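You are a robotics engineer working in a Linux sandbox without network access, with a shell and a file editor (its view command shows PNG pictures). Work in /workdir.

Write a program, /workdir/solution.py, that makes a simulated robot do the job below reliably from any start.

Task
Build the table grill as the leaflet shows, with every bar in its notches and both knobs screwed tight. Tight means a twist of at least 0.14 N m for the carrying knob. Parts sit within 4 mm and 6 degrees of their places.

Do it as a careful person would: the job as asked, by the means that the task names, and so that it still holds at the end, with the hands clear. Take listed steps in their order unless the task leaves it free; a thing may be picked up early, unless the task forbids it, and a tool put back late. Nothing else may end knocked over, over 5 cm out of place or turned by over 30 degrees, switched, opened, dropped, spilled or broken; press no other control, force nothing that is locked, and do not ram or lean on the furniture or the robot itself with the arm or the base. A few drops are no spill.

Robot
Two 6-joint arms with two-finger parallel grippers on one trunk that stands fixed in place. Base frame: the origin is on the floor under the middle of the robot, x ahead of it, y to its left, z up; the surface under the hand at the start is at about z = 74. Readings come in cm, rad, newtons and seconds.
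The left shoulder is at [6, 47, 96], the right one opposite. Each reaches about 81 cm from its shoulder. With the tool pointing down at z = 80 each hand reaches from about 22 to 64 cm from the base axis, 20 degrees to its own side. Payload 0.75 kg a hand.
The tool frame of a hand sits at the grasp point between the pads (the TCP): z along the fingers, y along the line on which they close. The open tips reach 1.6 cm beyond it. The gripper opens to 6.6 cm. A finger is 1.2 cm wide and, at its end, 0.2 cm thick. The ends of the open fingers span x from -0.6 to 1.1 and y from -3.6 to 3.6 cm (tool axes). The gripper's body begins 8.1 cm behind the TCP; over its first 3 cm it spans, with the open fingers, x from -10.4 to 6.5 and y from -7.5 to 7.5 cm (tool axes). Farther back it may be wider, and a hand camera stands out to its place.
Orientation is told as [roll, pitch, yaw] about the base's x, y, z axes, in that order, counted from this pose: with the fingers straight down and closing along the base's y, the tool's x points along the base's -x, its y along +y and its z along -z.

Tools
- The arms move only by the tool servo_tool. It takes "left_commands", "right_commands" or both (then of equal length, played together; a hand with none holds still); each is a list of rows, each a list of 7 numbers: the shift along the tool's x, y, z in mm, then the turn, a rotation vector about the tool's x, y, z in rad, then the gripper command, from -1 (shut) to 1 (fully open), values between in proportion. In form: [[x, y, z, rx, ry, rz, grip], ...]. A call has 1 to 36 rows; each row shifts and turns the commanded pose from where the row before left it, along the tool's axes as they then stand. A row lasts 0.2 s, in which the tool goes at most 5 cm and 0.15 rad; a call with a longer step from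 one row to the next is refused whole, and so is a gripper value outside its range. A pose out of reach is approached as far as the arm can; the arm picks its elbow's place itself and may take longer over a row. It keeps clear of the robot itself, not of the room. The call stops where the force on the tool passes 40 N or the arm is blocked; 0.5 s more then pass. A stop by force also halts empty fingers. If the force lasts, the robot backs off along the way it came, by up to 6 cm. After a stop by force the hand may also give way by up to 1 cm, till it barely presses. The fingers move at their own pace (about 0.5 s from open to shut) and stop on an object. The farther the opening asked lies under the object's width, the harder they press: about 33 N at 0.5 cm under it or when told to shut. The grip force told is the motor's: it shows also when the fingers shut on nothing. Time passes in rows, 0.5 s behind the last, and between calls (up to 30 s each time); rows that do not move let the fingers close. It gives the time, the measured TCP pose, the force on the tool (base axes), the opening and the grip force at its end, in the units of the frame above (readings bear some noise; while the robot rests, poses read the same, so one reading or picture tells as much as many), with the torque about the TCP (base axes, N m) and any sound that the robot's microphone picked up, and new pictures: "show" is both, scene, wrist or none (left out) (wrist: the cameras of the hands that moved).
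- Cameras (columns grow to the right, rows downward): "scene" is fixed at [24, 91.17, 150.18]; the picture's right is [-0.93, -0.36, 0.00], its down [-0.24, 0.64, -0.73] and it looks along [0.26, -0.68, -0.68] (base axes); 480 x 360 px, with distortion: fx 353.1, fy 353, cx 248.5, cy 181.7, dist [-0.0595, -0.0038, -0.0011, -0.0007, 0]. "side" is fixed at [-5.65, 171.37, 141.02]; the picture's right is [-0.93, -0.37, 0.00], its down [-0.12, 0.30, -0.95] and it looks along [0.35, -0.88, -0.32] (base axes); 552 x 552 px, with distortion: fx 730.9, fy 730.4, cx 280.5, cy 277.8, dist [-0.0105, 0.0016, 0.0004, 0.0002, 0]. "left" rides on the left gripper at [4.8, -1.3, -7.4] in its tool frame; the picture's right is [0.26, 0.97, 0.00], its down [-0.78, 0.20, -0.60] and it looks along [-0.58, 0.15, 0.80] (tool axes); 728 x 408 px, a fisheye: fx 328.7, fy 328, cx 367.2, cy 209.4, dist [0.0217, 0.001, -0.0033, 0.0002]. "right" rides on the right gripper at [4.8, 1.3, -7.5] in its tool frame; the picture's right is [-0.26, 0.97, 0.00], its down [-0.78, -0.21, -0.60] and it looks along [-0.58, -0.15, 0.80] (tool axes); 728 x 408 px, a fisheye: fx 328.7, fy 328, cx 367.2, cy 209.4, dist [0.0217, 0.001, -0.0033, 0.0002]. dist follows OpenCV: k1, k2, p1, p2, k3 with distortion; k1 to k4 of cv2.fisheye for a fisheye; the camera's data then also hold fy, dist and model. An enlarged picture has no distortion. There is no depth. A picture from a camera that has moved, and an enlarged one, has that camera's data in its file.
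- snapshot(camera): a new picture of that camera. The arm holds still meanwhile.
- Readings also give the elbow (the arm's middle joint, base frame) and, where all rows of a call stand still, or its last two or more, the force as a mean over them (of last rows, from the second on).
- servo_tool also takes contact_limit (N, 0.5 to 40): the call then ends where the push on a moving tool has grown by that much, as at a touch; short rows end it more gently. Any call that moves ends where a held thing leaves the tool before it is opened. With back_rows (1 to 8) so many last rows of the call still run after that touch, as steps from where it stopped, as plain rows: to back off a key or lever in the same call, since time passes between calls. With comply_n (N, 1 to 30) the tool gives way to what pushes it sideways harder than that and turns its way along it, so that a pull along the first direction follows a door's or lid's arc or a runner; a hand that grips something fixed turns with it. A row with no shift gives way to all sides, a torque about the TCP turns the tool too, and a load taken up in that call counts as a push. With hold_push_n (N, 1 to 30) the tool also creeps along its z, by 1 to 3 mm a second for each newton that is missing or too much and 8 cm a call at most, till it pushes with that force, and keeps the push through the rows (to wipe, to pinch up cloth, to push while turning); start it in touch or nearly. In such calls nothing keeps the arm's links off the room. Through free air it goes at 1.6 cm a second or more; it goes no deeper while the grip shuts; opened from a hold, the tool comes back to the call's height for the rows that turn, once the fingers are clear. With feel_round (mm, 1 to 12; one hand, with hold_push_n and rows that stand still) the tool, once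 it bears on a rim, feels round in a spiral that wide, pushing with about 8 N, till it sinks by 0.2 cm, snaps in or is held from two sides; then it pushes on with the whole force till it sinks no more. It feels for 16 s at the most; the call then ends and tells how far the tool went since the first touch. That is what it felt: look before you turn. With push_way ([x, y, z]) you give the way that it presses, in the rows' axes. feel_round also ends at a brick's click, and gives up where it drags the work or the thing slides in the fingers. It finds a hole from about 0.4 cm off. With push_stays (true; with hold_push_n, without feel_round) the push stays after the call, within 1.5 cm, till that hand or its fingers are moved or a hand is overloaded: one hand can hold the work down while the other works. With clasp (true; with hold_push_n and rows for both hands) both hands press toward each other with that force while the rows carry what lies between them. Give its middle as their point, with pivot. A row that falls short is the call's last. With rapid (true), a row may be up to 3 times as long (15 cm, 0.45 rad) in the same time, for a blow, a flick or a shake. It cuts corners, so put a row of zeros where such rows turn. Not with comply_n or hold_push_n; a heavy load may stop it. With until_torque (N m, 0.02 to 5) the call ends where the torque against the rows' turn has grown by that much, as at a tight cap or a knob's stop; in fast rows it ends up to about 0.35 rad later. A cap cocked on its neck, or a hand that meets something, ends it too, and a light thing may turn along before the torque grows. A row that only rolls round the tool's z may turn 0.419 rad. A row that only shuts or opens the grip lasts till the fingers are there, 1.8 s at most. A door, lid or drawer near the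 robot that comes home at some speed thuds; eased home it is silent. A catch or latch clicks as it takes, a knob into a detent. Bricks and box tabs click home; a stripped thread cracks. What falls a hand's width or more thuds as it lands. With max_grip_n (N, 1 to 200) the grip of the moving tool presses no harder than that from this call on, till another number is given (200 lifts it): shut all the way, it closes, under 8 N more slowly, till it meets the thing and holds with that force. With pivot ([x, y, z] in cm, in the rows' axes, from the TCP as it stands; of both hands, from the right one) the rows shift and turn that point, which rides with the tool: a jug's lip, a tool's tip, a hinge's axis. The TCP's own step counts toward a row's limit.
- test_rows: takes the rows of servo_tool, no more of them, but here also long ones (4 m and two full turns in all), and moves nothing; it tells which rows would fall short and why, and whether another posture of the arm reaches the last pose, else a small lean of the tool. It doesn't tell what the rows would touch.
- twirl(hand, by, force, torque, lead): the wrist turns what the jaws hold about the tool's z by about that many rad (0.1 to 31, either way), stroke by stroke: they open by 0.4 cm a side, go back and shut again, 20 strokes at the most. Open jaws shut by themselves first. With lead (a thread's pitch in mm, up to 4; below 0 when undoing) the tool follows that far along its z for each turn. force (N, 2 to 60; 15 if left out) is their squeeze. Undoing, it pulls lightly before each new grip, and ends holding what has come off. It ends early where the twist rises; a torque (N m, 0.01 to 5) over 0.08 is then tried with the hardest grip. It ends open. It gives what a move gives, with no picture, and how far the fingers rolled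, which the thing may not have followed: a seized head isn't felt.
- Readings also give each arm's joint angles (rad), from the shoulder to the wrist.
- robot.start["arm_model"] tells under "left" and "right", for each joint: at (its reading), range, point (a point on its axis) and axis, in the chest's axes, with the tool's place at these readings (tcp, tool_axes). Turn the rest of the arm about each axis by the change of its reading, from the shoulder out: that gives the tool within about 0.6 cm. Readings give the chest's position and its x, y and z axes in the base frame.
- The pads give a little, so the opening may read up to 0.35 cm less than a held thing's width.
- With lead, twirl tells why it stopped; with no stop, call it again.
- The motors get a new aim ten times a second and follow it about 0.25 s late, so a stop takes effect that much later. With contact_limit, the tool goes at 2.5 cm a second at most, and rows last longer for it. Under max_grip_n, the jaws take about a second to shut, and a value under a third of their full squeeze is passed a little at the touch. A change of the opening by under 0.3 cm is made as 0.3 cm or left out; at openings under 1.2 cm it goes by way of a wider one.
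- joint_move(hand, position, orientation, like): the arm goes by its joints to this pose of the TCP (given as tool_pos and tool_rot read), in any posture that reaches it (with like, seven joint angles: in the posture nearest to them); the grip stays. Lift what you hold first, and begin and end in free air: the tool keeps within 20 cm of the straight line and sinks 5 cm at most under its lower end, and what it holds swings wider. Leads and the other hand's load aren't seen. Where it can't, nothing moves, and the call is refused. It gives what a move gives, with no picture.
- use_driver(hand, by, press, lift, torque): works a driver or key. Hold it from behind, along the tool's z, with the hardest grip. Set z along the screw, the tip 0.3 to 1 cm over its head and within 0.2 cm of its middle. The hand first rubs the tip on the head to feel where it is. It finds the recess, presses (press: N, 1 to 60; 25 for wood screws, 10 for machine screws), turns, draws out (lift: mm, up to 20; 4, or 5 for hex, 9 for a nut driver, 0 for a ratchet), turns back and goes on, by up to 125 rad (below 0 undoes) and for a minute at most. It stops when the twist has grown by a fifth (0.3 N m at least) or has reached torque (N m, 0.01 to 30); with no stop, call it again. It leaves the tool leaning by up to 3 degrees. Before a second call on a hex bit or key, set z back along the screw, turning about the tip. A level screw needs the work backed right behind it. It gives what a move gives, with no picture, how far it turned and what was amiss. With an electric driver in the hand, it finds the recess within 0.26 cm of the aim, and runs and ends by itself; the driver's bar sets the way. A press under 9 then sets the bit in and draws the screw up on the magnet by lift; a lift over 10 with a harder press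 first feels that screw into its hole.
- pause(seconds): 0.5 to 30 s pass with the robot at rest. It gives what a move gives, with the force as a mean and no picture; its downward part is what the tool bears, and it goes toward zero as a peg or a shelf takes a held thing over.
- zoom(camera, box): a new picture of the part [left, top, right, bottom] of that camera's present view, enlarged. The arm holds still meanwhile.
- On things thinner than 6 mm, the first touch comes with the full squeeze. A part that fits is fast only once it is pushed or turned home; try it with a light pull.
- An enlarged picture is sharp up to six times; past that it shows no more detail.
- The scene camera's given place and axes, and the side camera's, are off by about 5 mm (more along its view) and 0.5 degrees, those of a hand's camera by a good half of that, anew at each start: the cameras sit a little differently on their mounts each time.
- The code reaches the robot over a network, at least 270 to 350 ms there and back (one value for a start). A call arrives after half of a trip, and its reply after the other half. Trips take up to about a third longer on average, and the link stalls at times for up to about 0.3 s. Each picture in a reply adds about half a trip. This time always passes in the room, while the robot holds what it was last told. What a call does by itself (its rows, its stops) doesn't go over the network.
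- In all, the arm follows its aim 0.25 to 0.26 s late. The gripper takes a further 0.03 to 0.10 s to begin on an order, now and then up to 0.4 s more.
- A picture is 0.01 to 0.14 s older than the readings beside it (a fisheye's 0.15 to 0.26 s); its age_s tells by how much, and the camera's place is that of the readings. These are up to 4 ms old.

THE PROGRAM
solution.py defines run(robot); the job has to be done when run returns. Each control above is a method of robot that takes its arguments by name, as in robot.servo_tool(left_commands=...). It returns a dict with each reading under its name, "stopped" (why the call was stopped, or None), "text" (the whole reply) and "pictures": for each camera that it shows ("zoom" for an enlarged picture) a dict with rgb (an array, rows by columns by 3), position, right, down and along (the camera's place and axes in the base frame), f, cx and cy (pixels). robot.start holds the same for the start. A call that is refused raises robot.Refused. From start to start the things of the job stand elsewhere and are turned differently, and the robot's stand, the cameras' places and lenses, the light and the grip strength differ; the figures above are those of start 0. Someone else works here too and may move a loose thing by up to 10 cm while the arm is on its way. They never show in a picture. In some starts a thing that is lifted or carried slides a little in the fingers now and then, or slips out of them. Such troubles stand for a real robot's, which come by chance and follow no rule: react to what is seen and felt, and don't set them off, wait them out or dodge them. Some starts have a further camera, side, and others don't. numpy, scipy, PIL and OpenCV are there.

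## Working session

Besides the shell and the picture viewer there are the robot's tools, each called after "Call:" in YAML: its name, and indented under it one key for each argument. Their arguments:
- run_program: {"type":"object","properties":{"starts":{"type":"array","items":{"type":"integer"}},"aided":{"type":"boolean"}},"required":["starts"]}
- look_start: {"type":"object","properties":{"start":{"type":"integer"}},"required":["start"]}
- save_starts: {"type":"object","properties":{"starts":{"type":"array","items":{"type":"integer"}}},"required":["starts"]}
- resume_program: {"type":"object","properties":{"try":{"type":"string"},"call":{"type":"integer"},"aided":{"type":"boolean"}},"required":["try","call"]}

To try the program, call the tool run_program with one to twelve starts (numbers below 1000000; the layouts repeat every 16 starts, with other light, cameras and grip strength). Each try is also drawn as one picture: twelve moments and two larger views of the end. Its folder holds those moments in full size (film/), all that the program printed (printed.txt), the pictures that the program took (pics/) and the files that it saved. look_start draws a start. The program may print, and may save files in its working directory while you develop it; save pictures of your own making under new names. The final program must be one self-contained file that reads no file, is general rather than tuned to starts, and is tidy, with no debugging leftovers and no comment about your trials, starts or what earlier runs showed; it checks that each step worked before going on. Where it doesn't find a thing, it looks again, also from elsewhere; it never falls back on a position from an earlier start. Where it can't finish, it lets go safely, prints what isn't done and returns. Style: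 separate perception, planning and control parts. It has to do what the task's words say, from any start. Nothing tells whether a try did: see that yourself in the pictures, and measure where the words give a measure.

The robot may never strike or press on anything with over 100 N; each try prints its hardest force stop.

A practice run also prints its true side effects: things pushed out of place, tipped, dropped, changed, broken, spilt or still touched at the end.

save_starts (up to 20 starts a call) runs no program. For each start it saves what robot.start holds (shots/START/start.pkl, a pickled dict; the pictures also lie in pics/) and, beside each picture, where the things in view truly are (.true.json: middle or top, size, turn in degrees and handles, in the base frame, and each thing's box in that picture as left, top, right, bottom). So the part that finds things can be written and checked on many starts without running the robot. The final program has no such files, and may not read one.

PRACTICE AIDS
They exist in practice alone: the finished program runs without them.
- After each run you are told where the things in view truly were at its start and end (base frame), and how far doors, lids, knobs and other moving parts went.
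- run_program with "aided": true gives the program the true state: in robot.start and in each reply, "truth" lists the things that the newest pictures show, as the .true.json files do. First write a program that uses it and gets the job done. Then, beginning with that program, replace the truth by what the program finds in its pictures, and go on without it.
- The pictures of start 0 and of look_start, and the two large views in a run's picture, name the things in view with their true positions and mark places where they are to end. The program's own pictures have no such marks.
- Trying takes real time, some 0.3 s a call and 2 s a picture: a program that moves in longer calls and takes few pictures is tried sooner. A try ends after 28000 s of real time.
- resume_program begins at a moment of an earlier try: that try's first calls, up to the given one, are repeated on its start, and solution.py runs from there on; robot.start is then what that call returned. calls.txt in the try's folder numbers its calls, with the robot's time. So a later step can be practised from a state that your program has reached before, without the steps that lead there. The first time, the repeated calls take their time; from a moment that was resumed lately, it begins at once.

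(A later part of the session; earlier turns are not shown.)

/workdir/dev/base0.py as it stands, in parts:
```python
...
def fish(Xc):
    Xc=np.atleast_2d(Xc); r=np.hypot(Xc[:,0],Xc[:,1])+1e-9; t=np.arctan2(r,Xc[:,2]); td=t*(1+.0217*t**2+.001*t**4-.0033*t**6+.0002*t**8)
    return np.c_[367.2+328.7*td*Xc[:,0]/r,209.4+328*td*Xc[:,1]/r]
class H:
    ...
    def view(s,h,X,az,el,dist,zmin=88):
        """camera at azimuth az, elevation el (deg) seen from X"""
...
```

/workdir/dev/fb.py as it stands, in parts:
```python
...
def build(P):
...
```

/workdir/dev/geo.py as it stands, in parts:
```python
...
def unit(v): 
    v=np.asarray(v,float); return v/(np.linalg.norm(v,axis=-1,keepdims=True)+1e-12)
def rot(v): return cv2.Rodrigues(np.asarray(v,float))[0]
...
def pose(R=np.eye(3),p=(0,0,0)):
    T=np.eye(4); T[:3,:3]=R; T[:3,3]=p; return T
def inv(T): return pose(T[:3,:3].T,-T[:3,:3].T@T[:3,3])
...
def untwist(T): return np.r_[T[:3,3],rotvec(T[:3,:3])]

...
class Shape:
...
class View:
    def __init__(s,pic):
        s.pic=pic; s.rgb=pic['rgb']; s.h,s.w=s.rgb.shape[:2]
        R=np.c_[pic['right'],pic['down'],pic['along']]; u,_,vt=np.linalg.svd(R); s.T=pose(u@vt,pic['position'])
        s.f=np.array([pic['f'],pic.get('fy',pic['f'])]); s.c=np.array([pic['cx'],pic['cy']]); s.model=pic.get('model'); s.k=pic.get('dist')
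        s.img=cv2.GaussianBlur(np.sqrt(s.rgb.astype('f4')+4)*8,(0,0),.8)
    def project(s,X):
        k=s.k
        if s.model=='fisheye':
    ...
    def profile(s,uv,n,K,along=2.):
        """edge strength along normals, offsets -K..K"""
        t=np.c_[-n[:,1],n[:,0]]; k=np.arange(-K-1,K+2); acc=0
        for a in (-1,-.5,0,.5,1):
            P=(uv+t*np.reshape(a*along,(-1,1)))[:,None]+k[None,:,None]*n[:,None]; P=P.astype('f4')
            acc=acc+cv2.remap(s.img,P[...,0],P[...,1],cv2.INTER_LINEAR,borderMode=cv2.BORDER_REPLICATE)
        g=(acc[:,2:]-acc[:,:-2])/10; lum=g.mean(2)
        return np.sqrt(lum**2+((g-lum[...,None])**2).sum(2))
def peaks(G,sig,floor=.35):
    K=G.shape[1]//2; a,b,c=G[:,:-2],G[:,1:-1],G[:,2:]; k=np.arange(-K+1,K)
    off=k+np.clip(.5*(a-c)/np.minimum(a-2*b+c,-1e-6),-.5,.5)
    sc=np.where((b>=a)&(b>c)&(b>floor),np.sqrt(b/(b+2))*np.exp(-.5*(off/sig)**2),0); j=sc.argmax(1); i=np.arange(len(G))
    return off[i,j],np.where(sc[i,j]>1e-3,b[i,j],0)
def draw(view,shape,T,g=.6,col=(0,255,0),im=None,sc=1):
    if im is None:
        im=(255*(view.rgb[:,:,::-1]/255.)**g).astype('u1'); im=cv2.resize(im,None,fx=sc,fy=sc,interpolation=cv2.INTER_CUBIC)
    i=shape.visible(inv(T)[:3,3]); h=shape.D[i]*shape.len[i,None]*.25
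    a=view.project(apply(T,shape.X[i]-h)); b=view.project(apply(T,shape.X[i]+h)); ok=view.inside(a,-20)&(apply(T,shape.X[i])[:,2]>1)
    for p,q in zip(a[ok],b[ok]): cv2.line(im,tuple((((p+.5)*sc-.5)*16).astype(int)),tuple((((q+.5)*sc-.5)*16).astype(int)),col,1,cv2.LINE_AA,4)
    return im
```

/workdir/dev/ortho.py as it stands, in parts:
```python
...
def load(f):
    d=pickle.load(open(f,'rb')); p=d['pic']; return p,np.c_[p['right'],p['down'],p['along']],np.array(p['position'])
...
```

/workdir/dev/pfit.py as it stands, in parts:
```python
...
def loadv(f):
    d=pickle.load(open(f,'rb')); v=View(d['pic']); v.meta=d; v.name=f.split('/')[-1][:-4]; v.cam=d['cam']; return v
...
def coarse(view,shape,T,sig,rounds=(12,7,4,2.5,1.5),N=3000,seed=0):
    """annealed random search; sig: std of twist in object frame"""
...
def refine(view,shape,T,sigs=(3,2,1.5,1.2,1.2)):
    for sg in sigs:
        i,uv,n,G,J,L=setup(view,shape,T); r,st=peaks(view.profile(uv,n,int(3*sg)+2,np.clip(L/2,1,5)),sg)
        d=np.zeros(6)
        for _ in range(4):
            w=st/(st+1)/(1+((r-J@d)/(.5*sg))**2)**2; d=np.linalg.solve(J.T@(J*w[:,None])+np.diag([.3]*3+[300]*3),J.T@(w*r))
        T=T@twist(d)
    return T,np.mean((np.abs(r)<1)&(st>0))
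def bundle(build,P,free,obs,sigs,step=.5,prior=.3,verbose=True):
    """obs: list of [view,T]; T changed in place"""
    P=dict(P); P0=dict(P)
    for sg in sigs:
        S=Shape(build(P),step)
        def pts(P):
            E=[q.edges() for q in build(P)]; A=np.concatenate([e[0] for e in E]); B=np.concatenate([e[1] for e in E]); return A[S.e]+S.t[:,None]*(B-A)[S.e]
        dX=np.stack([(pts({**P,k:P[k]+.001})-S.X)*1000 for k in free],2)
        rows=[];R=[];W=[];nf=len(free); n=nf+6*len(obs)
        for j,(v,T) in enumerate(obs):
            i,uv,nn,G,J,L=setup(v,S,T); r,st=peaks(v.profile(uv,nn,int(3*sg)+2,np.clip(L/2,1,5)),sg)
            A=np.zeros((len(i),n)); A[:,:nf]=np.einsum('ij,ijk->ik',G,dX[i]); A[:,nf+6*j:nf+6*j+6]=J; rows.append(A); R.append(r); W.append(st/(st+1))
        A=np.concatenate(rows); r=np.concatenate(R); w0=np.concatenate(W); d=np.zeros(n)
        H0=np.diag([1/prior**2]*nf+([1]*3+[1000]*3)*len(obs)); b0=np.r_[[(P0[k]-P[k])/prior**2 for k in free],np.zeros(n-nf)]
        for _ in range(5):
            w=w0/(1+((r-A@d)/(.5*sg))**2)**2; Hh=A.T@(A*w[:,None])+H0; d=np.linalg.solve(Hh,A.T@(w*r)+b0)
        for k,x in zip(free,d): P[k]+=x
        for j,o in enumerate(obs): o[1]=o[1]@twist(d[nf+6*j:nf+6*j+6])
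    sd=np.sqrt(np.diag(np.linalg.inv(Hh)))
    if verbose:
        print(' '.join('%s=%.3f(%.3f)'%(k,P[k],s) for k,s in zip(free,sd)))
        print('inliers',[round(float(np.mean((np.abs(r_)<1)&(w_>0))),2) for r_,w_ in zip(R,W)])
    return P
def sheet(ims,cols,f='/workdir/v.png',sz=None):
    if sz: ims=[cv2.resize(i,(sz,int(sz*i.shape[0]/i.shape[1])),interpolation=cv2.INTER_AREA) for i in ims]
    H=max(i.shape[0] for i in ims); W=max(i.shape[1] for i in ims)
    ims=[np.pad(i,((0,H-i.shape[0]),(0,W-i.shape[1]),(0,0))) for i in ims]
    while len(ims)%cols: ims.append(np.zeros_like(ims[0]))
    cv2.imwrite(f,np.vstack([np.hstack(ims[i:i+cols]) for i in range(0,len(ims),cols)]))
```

View /workdir/v.png

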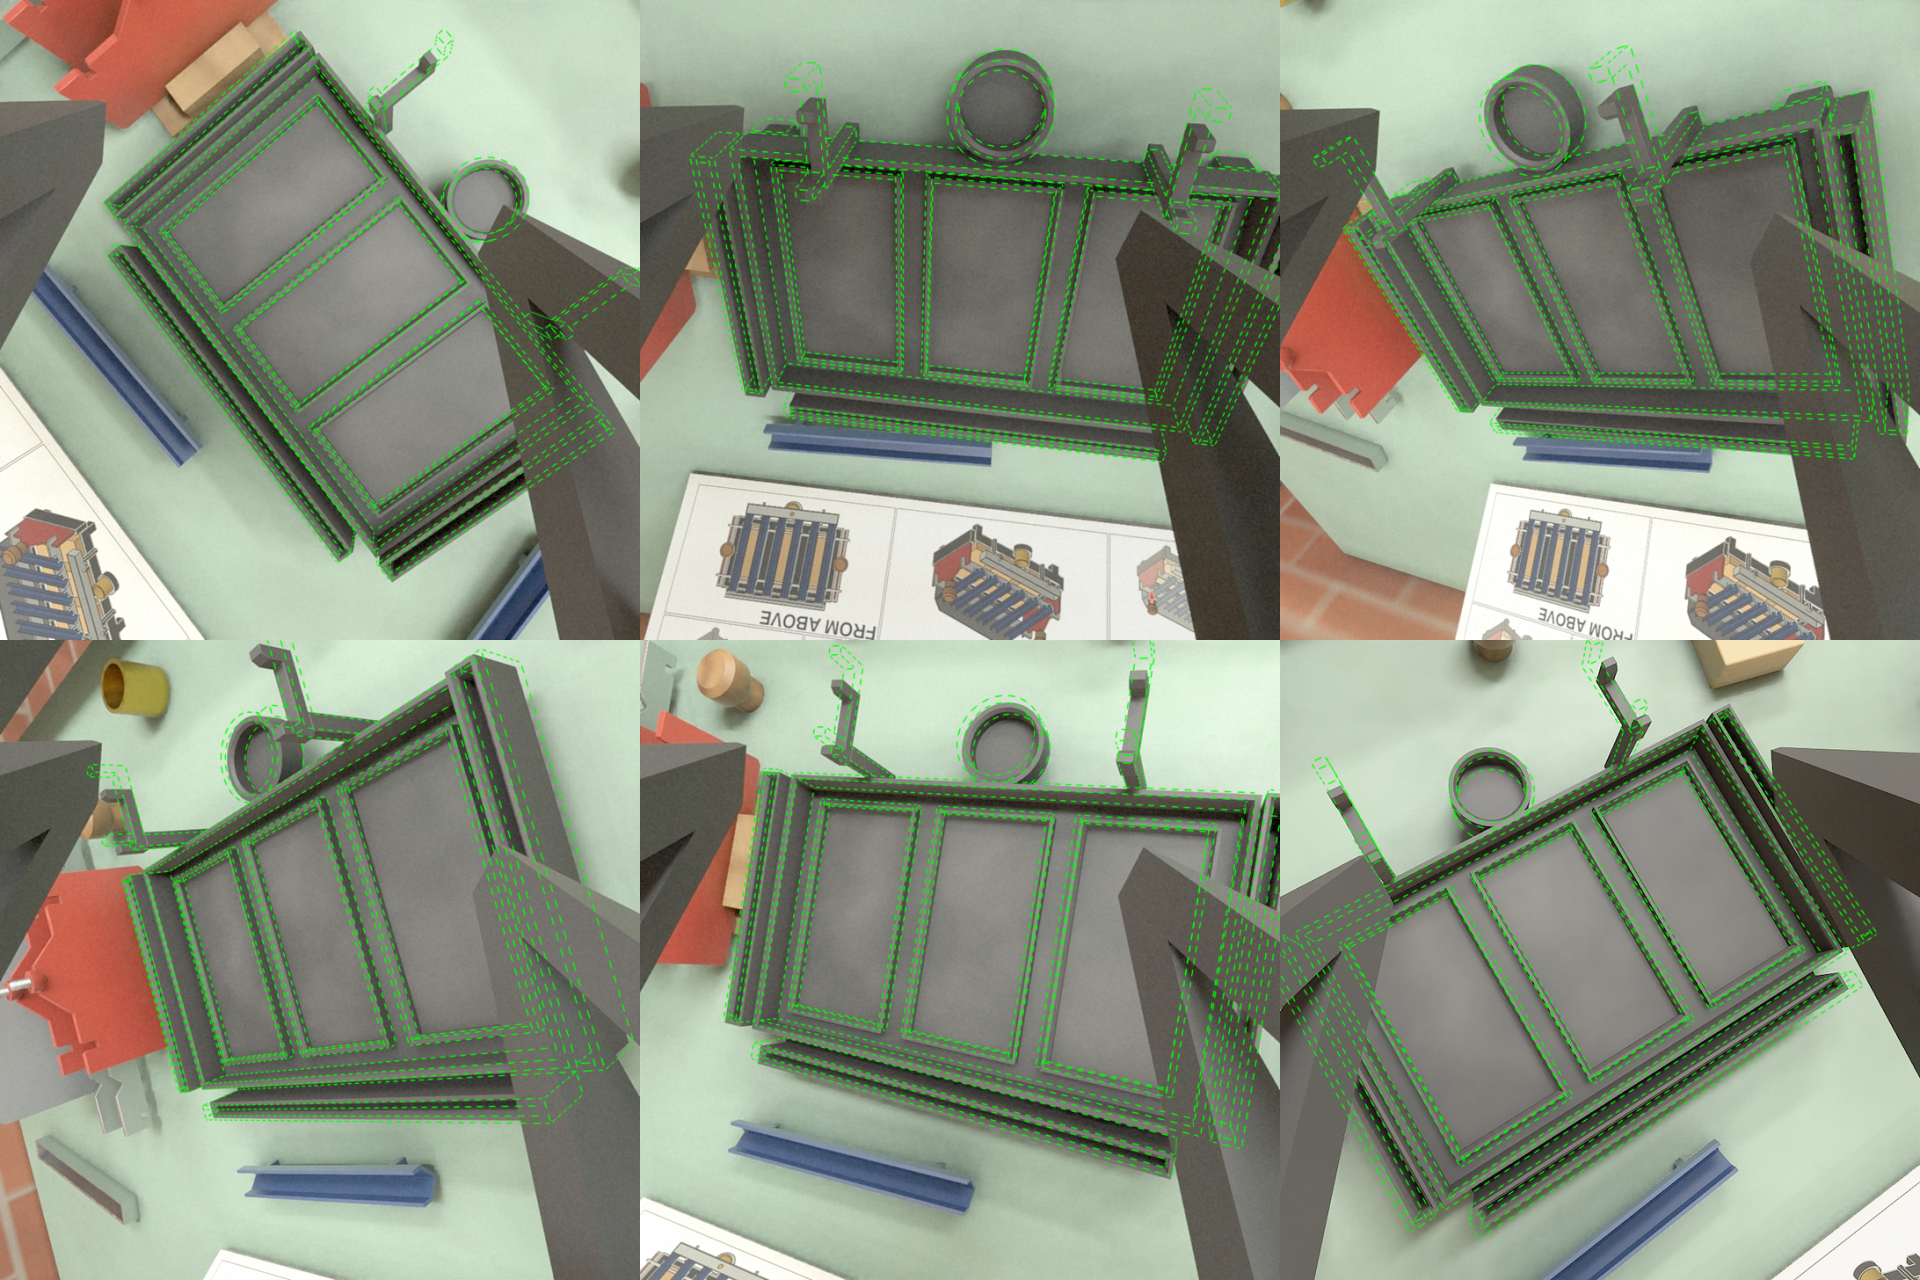

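```bash
cd /workdir/dev; cat >> pfit.py <<'EOF'
_FM={}
def finger_mask(h):
    if h not in _FM:
        ims=[pickle.load(open(f'/workdir/shots/{s}/start.pkl','rb'))['pictures'][h]['rgb'].max(2) for s in range(16)]
        m=(np.percentile(ims,75,axis=0)<75).astype('u1'); m=cv2.morphologyEx(m,cv2.MORPH_OPEN,np.ones((5,5)))
        _FM[h]=cv2.dilate(m,cv2.getStructuringElement(cv2.MORPH_ELLIPSE,(31,31)))
    return _FM[h]
def addmask(v):
    import base0
    m=finger_mask(v.cam)
    if v.model=='fisheye': v.mask=m; return v
    yy,xx=np.mgrid[:v.h,:v.w]; d=np.c_[(xx.ravel()-v.c[0])/v.f[0],(yy.ravel()-v.c[1])/v.f[1],np.ones(xx.size)]
    uv=base0.fish(d).astype('f4').reshape(v.h,v.w,2); v.mask=cv2.remap(m,uv[...,0],uv[...,1],cv2.INTER_NEAREST); return v
EOF
cat > fb2.py <<'EOF'
from fb import *
P.update(hy2=-10.5,hz=7.3,hb=8.2,hf=8.1,hby=-6.9,hbw=.5,hfw=.5,ro=2.0,ri=1.7,ry=-8.9)
obs=[[addmask(loadv(f'/workdir/runs/005_start3/{n}.pkl')),T] for n,T in pickle.load(open('fb_T.pkl','rb'))]
free=[k for k in P if k not in ('ex','hb')]
P=bundle(build,P,free,obs,[6,6,5,5,4,4,3,3,2,2,1.5,1.5])
S=Shape(build(P))
for o in obs: o[1],q=refine(o[0],S,coarse(o[0],S,o[1],[.2,.2,.3,.01,.01,.01],(4,2.5,1.5)))
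P=bundle(build,P,free,obs,[5,4,4,3,3,2,2,1.5,1.5])
S=Shape(build(P))
pickle.dump((P,[(v.name,T) for v,T in obs]),open('fb_T2.pkl','wb'))
sheet([draw(v,S,T,sc=1.3) for v,T in [obs[i] for i in (1,3,4,6)]],2)
EOF
python3 fb2.py
```

```text
bx=11.341(0.008) by=6.952(0.005) wt=0.244(0.003) z0=1.783(0.034) zf=2.051(0.030) zw=3.934(0.030) ew=0.944(0.010) et=0.012(0.007) ey=6.781(0.015) ez=4.702(0.030) ez0=1.600(0.300) kx=10.582(0.020) ky=8.606(0.008) kw=0.780(0.005) kt=0.209(0.004) kz=4.288(0.031) kz0=0.886(0.043) pp=7.193(0.004) px=2.982(0.003) py=5.844(0.004) pt=0.159(0.002) pz=2.702(0.030) ry=-8.939(0.008) ro=1.924(0.006) ri=1.923(0.009) rz=3.267(0.032) rz0=1.593(0.046) rf=1.922(0.053) hx=6.502(0.006) hw=0.299(0.004) hy0=-7.731(0.008) hy1=-6.990(0.009) hz=6.990(0.033) ht=0.532(0.029) hy2=-10.149(0.012) hf=8.051(0.045) hbw=0.254(0.020) hfw=0.514(0.018) hby=-7.027(0.015) fx=10.381(0.016) fy=6.149(0.022) fw=0.648(0.015)
inliers [0.66, 0.68, 0.69, 0.73, 0.65, 0.58, 0.64, 0.65]
bx=11.402(0.006) by=7.016(0.004) wt=0.344(0.003) z0=2.036(0.040) zf=2.251(0.036) zw=3.931(0.036) ew=0.978(0.007) et=0.003(0.006) ey=6.790(0.010) ez=4.711(0.036) ez0=1.709(0.066) kx=10.497(0.014) ky=8.616(0.007) kw=0.764(0.005) kt=0.180(0.004) kz=4.429(0.037) kz0=0.480(0.056) pp=7.181(0.003) px=2.981(0.002) py=5.869(0.003) pt=0.164(0.002) pz=2.833(0.036) ry=-8.929(0.006) ro=1.955(0.005) ri=1.943(0.006) rz=3.217(0.037) rz0=1.720(0.053) rf=1.878(0.046) hx=6.481(0.004) hw=0.293(0.003) hy0=-7.755(0.006) hy1=-7.003(0.008) hz=6.994(0.037) ht=0.561(0.017) hy2=-10.160(0.008) hf=7.990(0.039) hbw=0.253(0.019) hfw=0.499(0.012) hby=-7.052(0.016) fx=10.357(0.017) fy=6.097(0.027) fw=0.673(0.018)
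inliers [0.78, 0.65, 0.66, 0.66, 0.76, 0.8, 0.73, 0.77]
```

View /workdir/v.png

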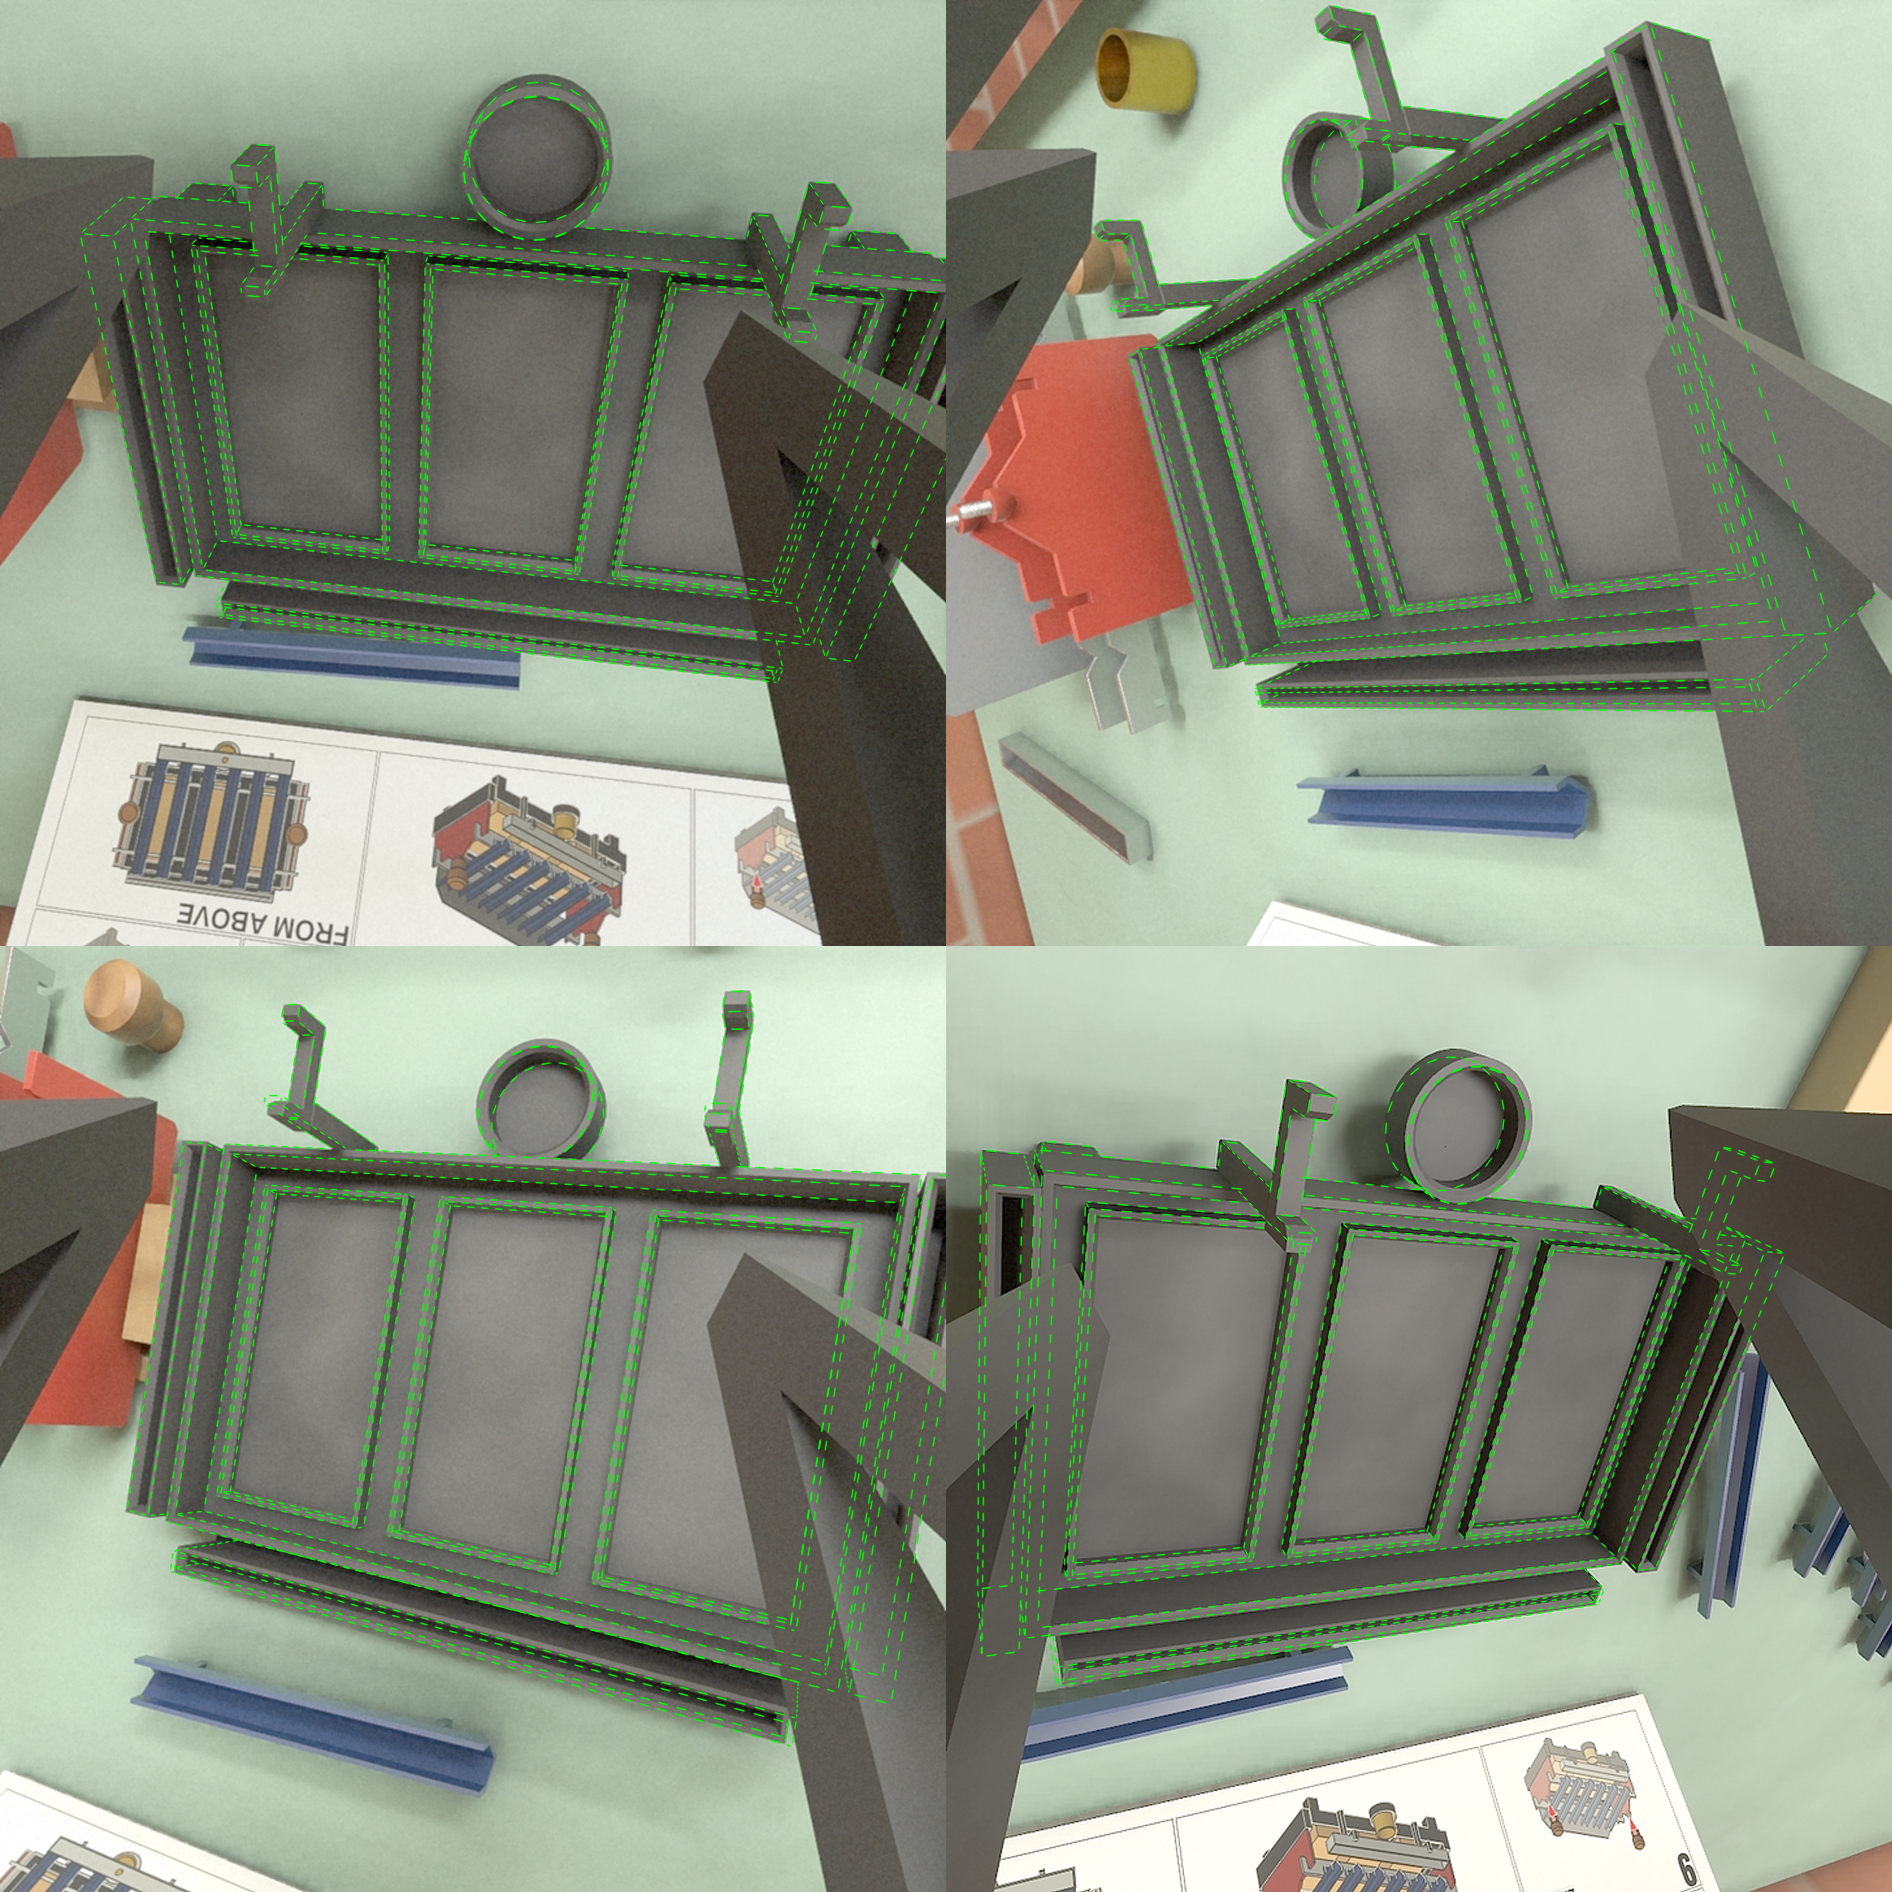

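```bash
cd /workdir/dev; cat > fb3.py <<'EOF'
from fb import *
P,Ts=pickle.load(open('fb_T2.pkl','rb'))
P.update(ew=1.1,et=.25,ex=12.62,ey=6.8,ez=4.6,ro=2.0,ri=1.7,ry=-9.0,rz=3.4,rf=2.2,kw=.8,kt=.22,kz=4.5,ky=8.5,kz0=1.7,wt=.3,pt=.2,px=2.97,hbw=.5,hby=-6.75,hb=8.0,bx=11.4,by=7,pp=7.2)
obs=[[addmask(loadv(f'/workdir/runs/005_start3/{n}.pkl')),T] for n,T in Ts]
free=[k for k in P if k not in ('pp',)]
for it in range(2):
    S=Shape(build(P))
    for o in obs: o[1],q=refine(o[0],S,coarse(o[0],S,o[1],[.15,.15,.2,.01,.01,.005],(3,2,1.5)),(1.5,1.2,1))
    P=bundle(build,P,free,obs,[2.5,2,2,2,1.5,1.5,1.5])
Td={o[0].name[:2]:o[1] for o in obs}
for n in 'L0a L1a L3a L0b L1b L3b'.split(): obs.append([addmask(loadv(f'/workdir/runs/005_start3/{n}.pkl')),Td[n[:2]]])
P=bundle(build,P,free,obs,[3,3,2.5,2,2,2,1.5,1.5,1.5])
S=Shape(build(P))
pickle.dump((P,[(v.name,T) for v,T in obs]),open('fb_T3.pkl','wb'))
sheet([draw(v,S,T) for v,T in [obs[i] for i in (9,10,11,12,13,5)]],3,sz=640)
EOF
python3 fb3.py
```

```text
bx=11.441(0.005) by=7.041(0.004) wt=0.348(0.003) z0=2.043(0.060) zf=2.234(0.057) zw=3.914(0.057) ex=12.547(0.006) ew=0.981(0.008) et=0.245(0.005) ey=6.903(0.008) ez=4.593(0.057) ez0=1.634(0.062) kx=10.249(0.017) ky=8.393(0.006) kw=0.799(0.005) kt=0.213(0.004) kz=4.659(0.057) kz0=1.700(0.300) px=2.988(0.002) py=5.886(0.003) pt=0.164(0.002) pz=2.822(0.056) ry=-9.093(0.005) ro=2.066(0.004) ri=1.661(0.006) rz=3.208(0.057) rz0=1.829(0.060) rf=2.250(0.059) hx=6.497(0.003) hw=0.293(0.003) hy0=-7.777(0.006) hy1=-7.023(0.007) hz=7.004(0.058) ht=0.566(0.017) hy2=-10.190(0.007) hb=8.004(0.060) hf=7.997(0.059) hbw=0.514(0.014) hfw=0.503(0.012) hby=-6.814(0.009) fx=10.379(0.017) fy=6.117(0.032) fw=0.676(0.019)
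inliers [0.88, 0.69, 0.69, 0.74, 0.81, 0.86, 0.73, 0.79]
bx=11.441(0.005) by=7.041(0.004) wt=0.348(0.003) z0=2.048(0.058) zf=2.239(0.055) zw=3.919(0.055) ex=12.532(0.006) ew=0.956(0.008) et=0.232(0.005) ey=6.915(0.008) ez=4.599(0.055) ez0=1.604(0.060) kx=10.243(0.018) ky=8.393(0.006) kw=0.800(0.005) kt=0.214(0.004) kz=4.665(0.056) kz0=1.613(0.067) px=2.988(0.002) py=5.886(0.003) pt=0.164(0.002) pz=2.827(0.055) ry=-9.093(0.005) ro=2.066(0.004) ri=1.661(0.006) rz=3.213(0.056) rz0=1.836(0.059) rf=2.258(0.058) hx=6.497(0.003) hw=0.293(0.003) hy0=-7.776(0.006) hy1=-7.022(0.007) hz=7.011(0.056) ht=0.568(0.017) hy2=-10.190(0.007) hb=8.011(0.059) hf=8.003(0.058) hbw=0.514(0.014) hfw=0.504(0.012) hby=-6.814(0.009) fx=10.381(0.017) fy=6.115(0.031) fw=0.676(0.019)
inliers [0.88, 0.71, 0.67, 0.76, 0.81, 0.84, 0.72, 0.8]
bx=11.445(0.004) by=7.043(0.003) wt=0.350(0.002) z0=2.053(0.056) zf=2.251(0.054) zw=3.928(0.055) ex=12.533(0.004) ew=0.959(0.006) et=0.236(0.004) ey=6.917(0.007) ez=4.616(0.055) ez0=1.617(0.059) kx=10.267(0.010) ky=8.394(0.005) kw=0.800(0.004) kt=0.226(0.003) kz=4.673(0.055) kz0=1.305(0.068) px=2.986(0.001) py=5.884(0.002) pt=0.161(0.001) pz=2.843(0.054) ry=-9.093(0.004) ro=2.069(0.002) ri=1.673(0.004) rz=3.237(0.055) rz0=1.847(0.056) rf=2.260(0.055) hx=6.496(0.003) hw=0.297(0.002) hy0=-7.774(0.004) hy1=-7.023(0.005) hz=7.017(0.055) ht=0.559(0.010) hy2=-10.186(0.007) hb=8.021(0.056) hf=8.018(0.057) hbw=0.509(0.009) hfw=0.502(0.010) hby=-6.815(0.007) fx=10.382(0.017) fy=6.109(0.031) fw=0.679(0.019)
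inliers [0.88, 0.71, 0.68, 0.75, 0.81, 0.84, 0.72, 0.78, 0.73, 0.78, 0.82, 0.88, 0.73, 0.9]
```

View /workdir/v.png

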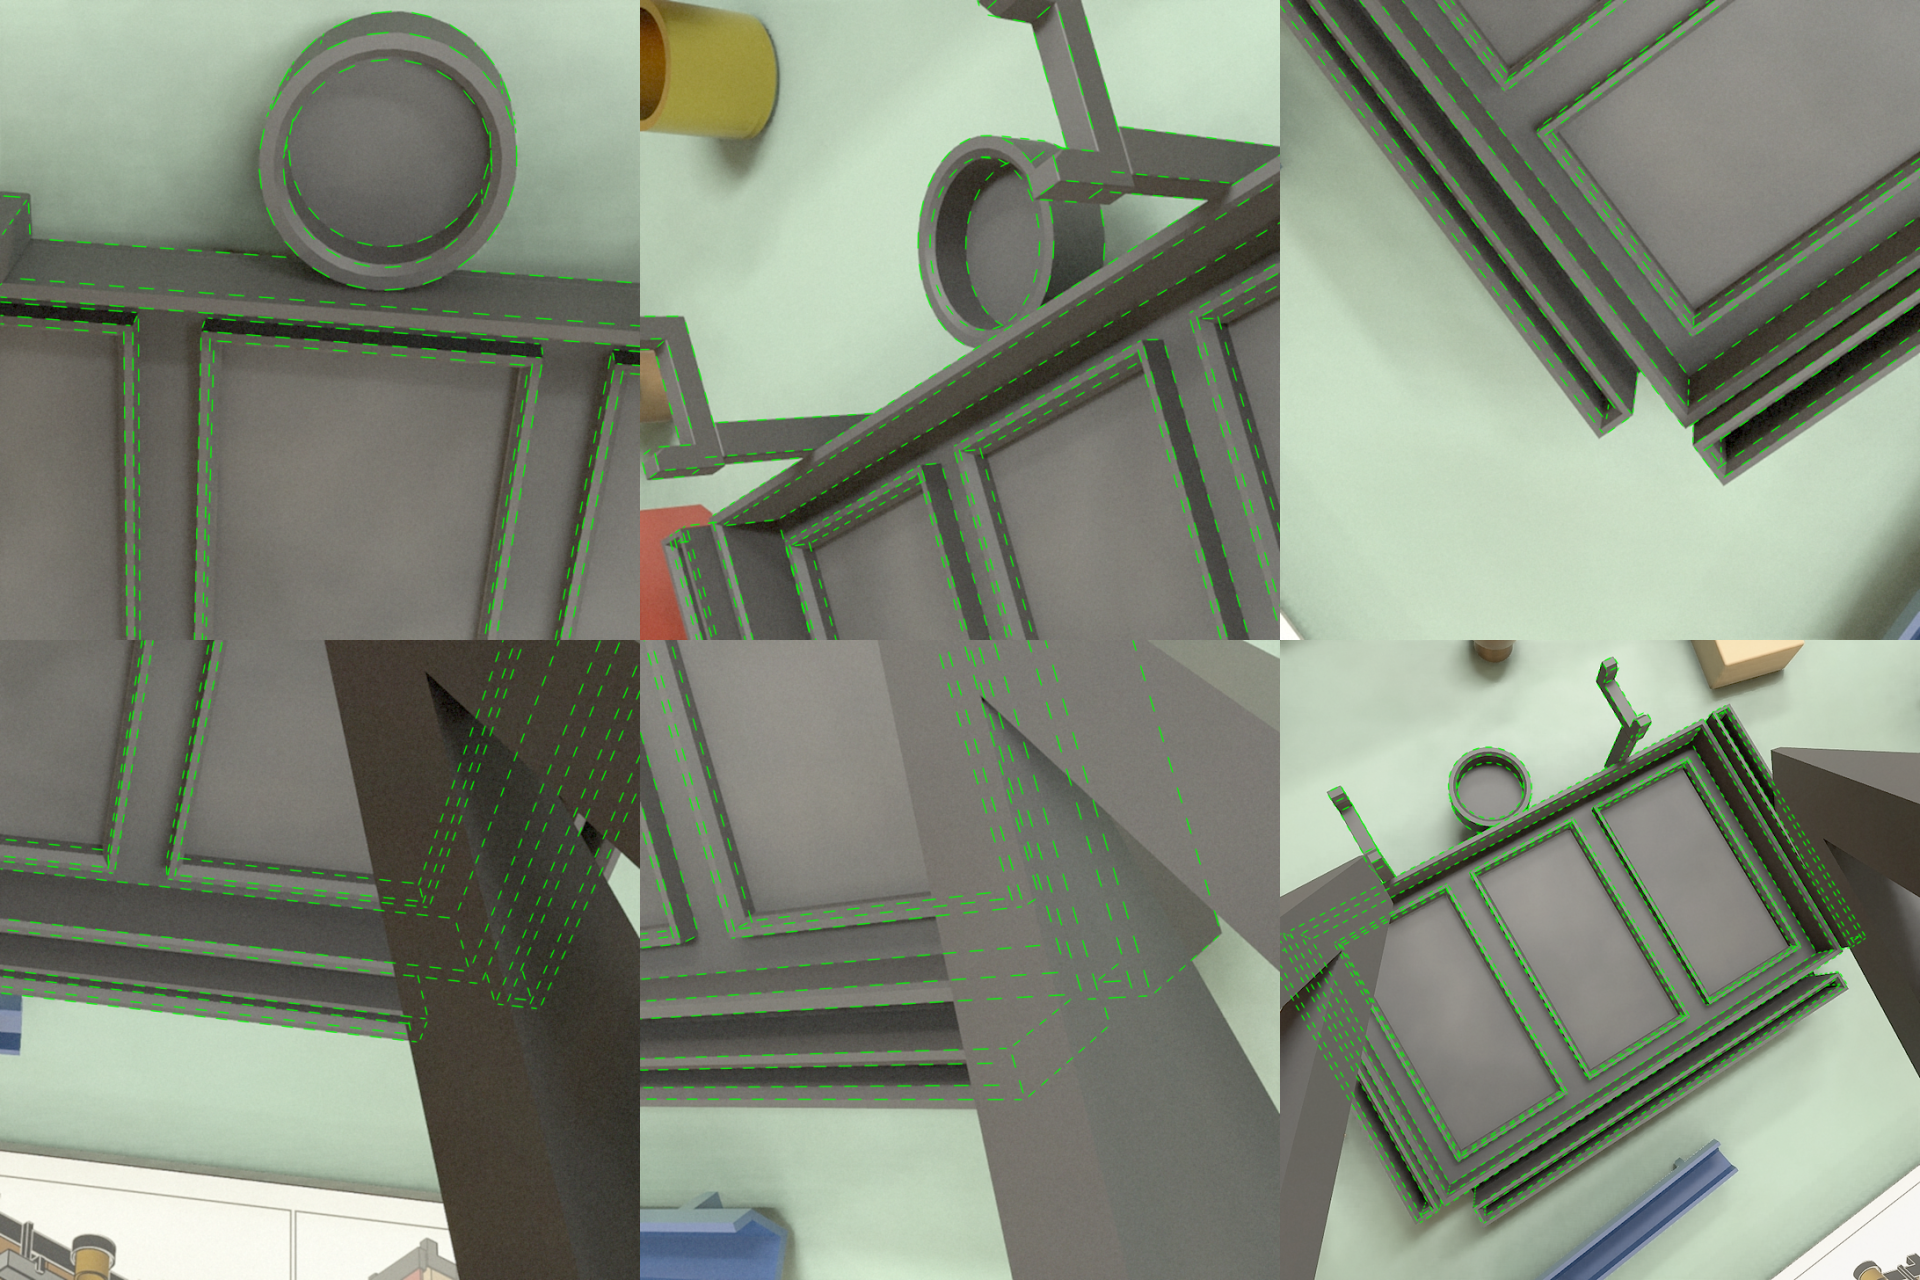

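```bash
cd /workdir/dev; python3 - <<'EOF'
s=open('geo.py').read()
a=s.index('def peaks'); b=s.index('def draw')
s=s[:a]+'''def peaks(G,sig,noise):
    K=G.shape[1]//2; a,b,c=G[:,:-2],G[:,1:-1],G[:,2:]; k=np.arange(-K+1,K)
    off=k+np.clip(.5*(a-c)/np.minimum(a-2*b+c,-1e-6),-.5,.5)
    e=np.maximum(b/noise-2.,0); e=e/(e+3)
    sc=np.where((b>=a)&(b>c),e*np.exp(-.5*(off/sig)**2),0); j=sc.argmax(1); i=np.arange(len(G))
    return off[i,j],np.where(sc[i,j]>1e-3,e[i,j],0)
'''+s[b:]
s=s.replace("(0,0),.8)\n","(0,0),.8)\n        g=np.random.default_rng(0); uv=g.uniform([10,10],[s.w-10,s.h-10],(400,2)); s.noise=max(.08,float(np.median(s.profile(uv,unit(g.normal(size=(400,2))),3,3))))\n")
open('geo.py','w').write(s)
s=open('pfit.py').read()
s=s.replace("np.clip(L/2,1,5)),sg)\n        d=","np.clip(L/2,1,5)),sg,view.noise)\n        d=").replace("np.clip(L/2,1,5)),sg)\n            A=","np.clip(L/2,1,8)),sg,v.noise)\n            A=").replace("st/(st+1)","st")
s=s.replace("(r-A@d)/(.5*sg)","(r-A@d)/(sg*(1.5,1,.7,.5,.5)[_])")
open('pfit.py','w').write(s)
EOF
cat > fb4.py <<'EOF'
from fb import *
P,Ts=pickle.load(open('fb_T3.pkl','rb'))
P.update(ew=1.15,et=.3,ex=12.6,ey=6.95,ez=4.6,kw=1.0,kt=.3,kz=4.6,ky=8.5,kx=10.4,kz0=1.6,wt=.4,pt=.3,px=3.03,py=5.93,bx=11.4,by=7,zw=3.8,z0=1.8,zf=2.2,pz=2.8,ri=1.73)
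obs=[[addmask(loadv(f'/workdir/runs/005_start3/{n}.pkl')),T] for n,T in Ts]
print([round(o[0].noise,2) for o in obs])
free=[k for k in P if k not in ('pp','zf')]
for it in range(2):
    P=bundle(build,P,free,obs,[3,3,2.5,2,2,2,1.5,1.5,1.5])
S=Shape(build(P))
pickle.dump((P,[(v.name,T) for v,T in obs]),open('fb_T4.pkl','wb'))
sheet([draw(v,S,T) for v,T in [obs[i] for i in (9,10,11,3,13,6)]],3,sz=640)
Tw=pose(rot([0,0,np.radians(-89)]),[42,-1.7,74])
for v,T in obs[:8]: print(v.name,untwist(inv(Tw)@v.T@T).round(3))
EOF
python3 fb4.py
```

```text
[0.26, 0.3, 0.28, 0.27, 0.25, 0.14, 0.18, 0.18, 0.21, 0.24, 0.24, 0.21, 0.26, 0.21]
bx=11.441(0.004) by=7.039(0.003) wt=0.349(0.002) z0=1.991(0.014) zw=3.882(0.004) ex=12.532(0.005) ew=0.958(0.006) et=0.237(0.004) ey=6.911(0.007) ez=4.566(0.005) ez0=1.574(0.025) kx=10.363(0.009) ky=8.484(0.005) kw=0.809(0.004) kt=0.225(0.003) kz=4.346(0.009) kz0=0.904(0.041) px=2.987(0.001) py=5.883(0.002) pt=0.316(0.002) pz=2.790(0.003) ry=-9.091(0.004) ro=2.065(0.002) ri=1.665(0.004) rz=3.179(0.008) rz0=1.792(0.015) rf=2.213(0.012) hx=6.497(0.003) hw=0.296(0.002) hy0=-7.775(0.004) hy1=-7.022(0.005) hz=6.966(0.009) ht=0.561(0.010) hy2=-10.185(0.007) hb=7.969(0.016) hf=7.959(0.019) hbw=0.512(0.009) hfw=0.507(0.010) hby=-6.815(0.007) fx=10.380(0.016) fy=6.126(0.022) fw=0.674(0.017)
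inliers [0.9, 0.65, 0.63, 0.75, 0.81, 0.82, 0.65, 0.77, 0.74, 0.7, 0.78, 0.87, 0.51, 0.86]
bx=11.441(0.004) by=7.039(0.003) wt=0.349(0.002) z0=1.991(0.014) zw=3.882(0.004) ex=12.532(0.005) ew=0.958(0.006) et=0.237(0.004) ey=6.911(0.007) ez=4.566(0.005) ez0=1.574(0.025) kx=10.365(0.009) ky=8.485(0.005) kw=0.809(0.004) kt=0.225(0.003) kz=4.344(0.009) kz0=0.904(0.300) px=2.987(0.001) py=5.883(0.002) pt=0.316(0.002) pz=2.790(0.003) ry=-9.091(0.004) ro=2.065(0.002) ri=1.665(0.004) rz=3.179(0.008) rz0=1.792(0.015) rf=2.213(0.012) hx=6.497(0.003) hw=0.296(0.002) hy0=-7.775(0.004) hy1=-7.022(0.005) hz=6.966(0.009) ht=0.561(0.010) hy2=-10.185(0.007) hb=7.969(0.016) hf=7.959(0.019) hbw=0.512(0.009) hfw=0.507(0.010) hby=-6.815(0.007) fx=10.380(0.016) fy=6.126(0.023) fw=0.674(0.017)
inliers [0.9, 0.65, 0.63, 0.75, 0.81, 0.85, 0.65, 0.77, 0.74, 0.7, 0.78, 0.87, 0.51, 0.86]
L0z [-0.644 -1.548  0.487 -0.05   0.016  0.025]
L1z [-1.444 -1.044 -0.209 -0.036  0.017  0.052]
L2z [-0.9   -0.78  -0.333 -0.049  0.006  0.048]
L3z [-0.587 -0.657  0.696 -0.045  0.008  0.027]
L4z [-0.923 -1.049  0.717 -0.041  0.017  0.019]
R0z [ 0.359 -0.347  0.216 -0.004 -0.027 -0.035]
R1z [ 0.676  0.104  0.318  0.011 -0.014 -0.035]
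R2z [ 0.779  0.237 -0.292  0.008 -0.037 -0.031]
```

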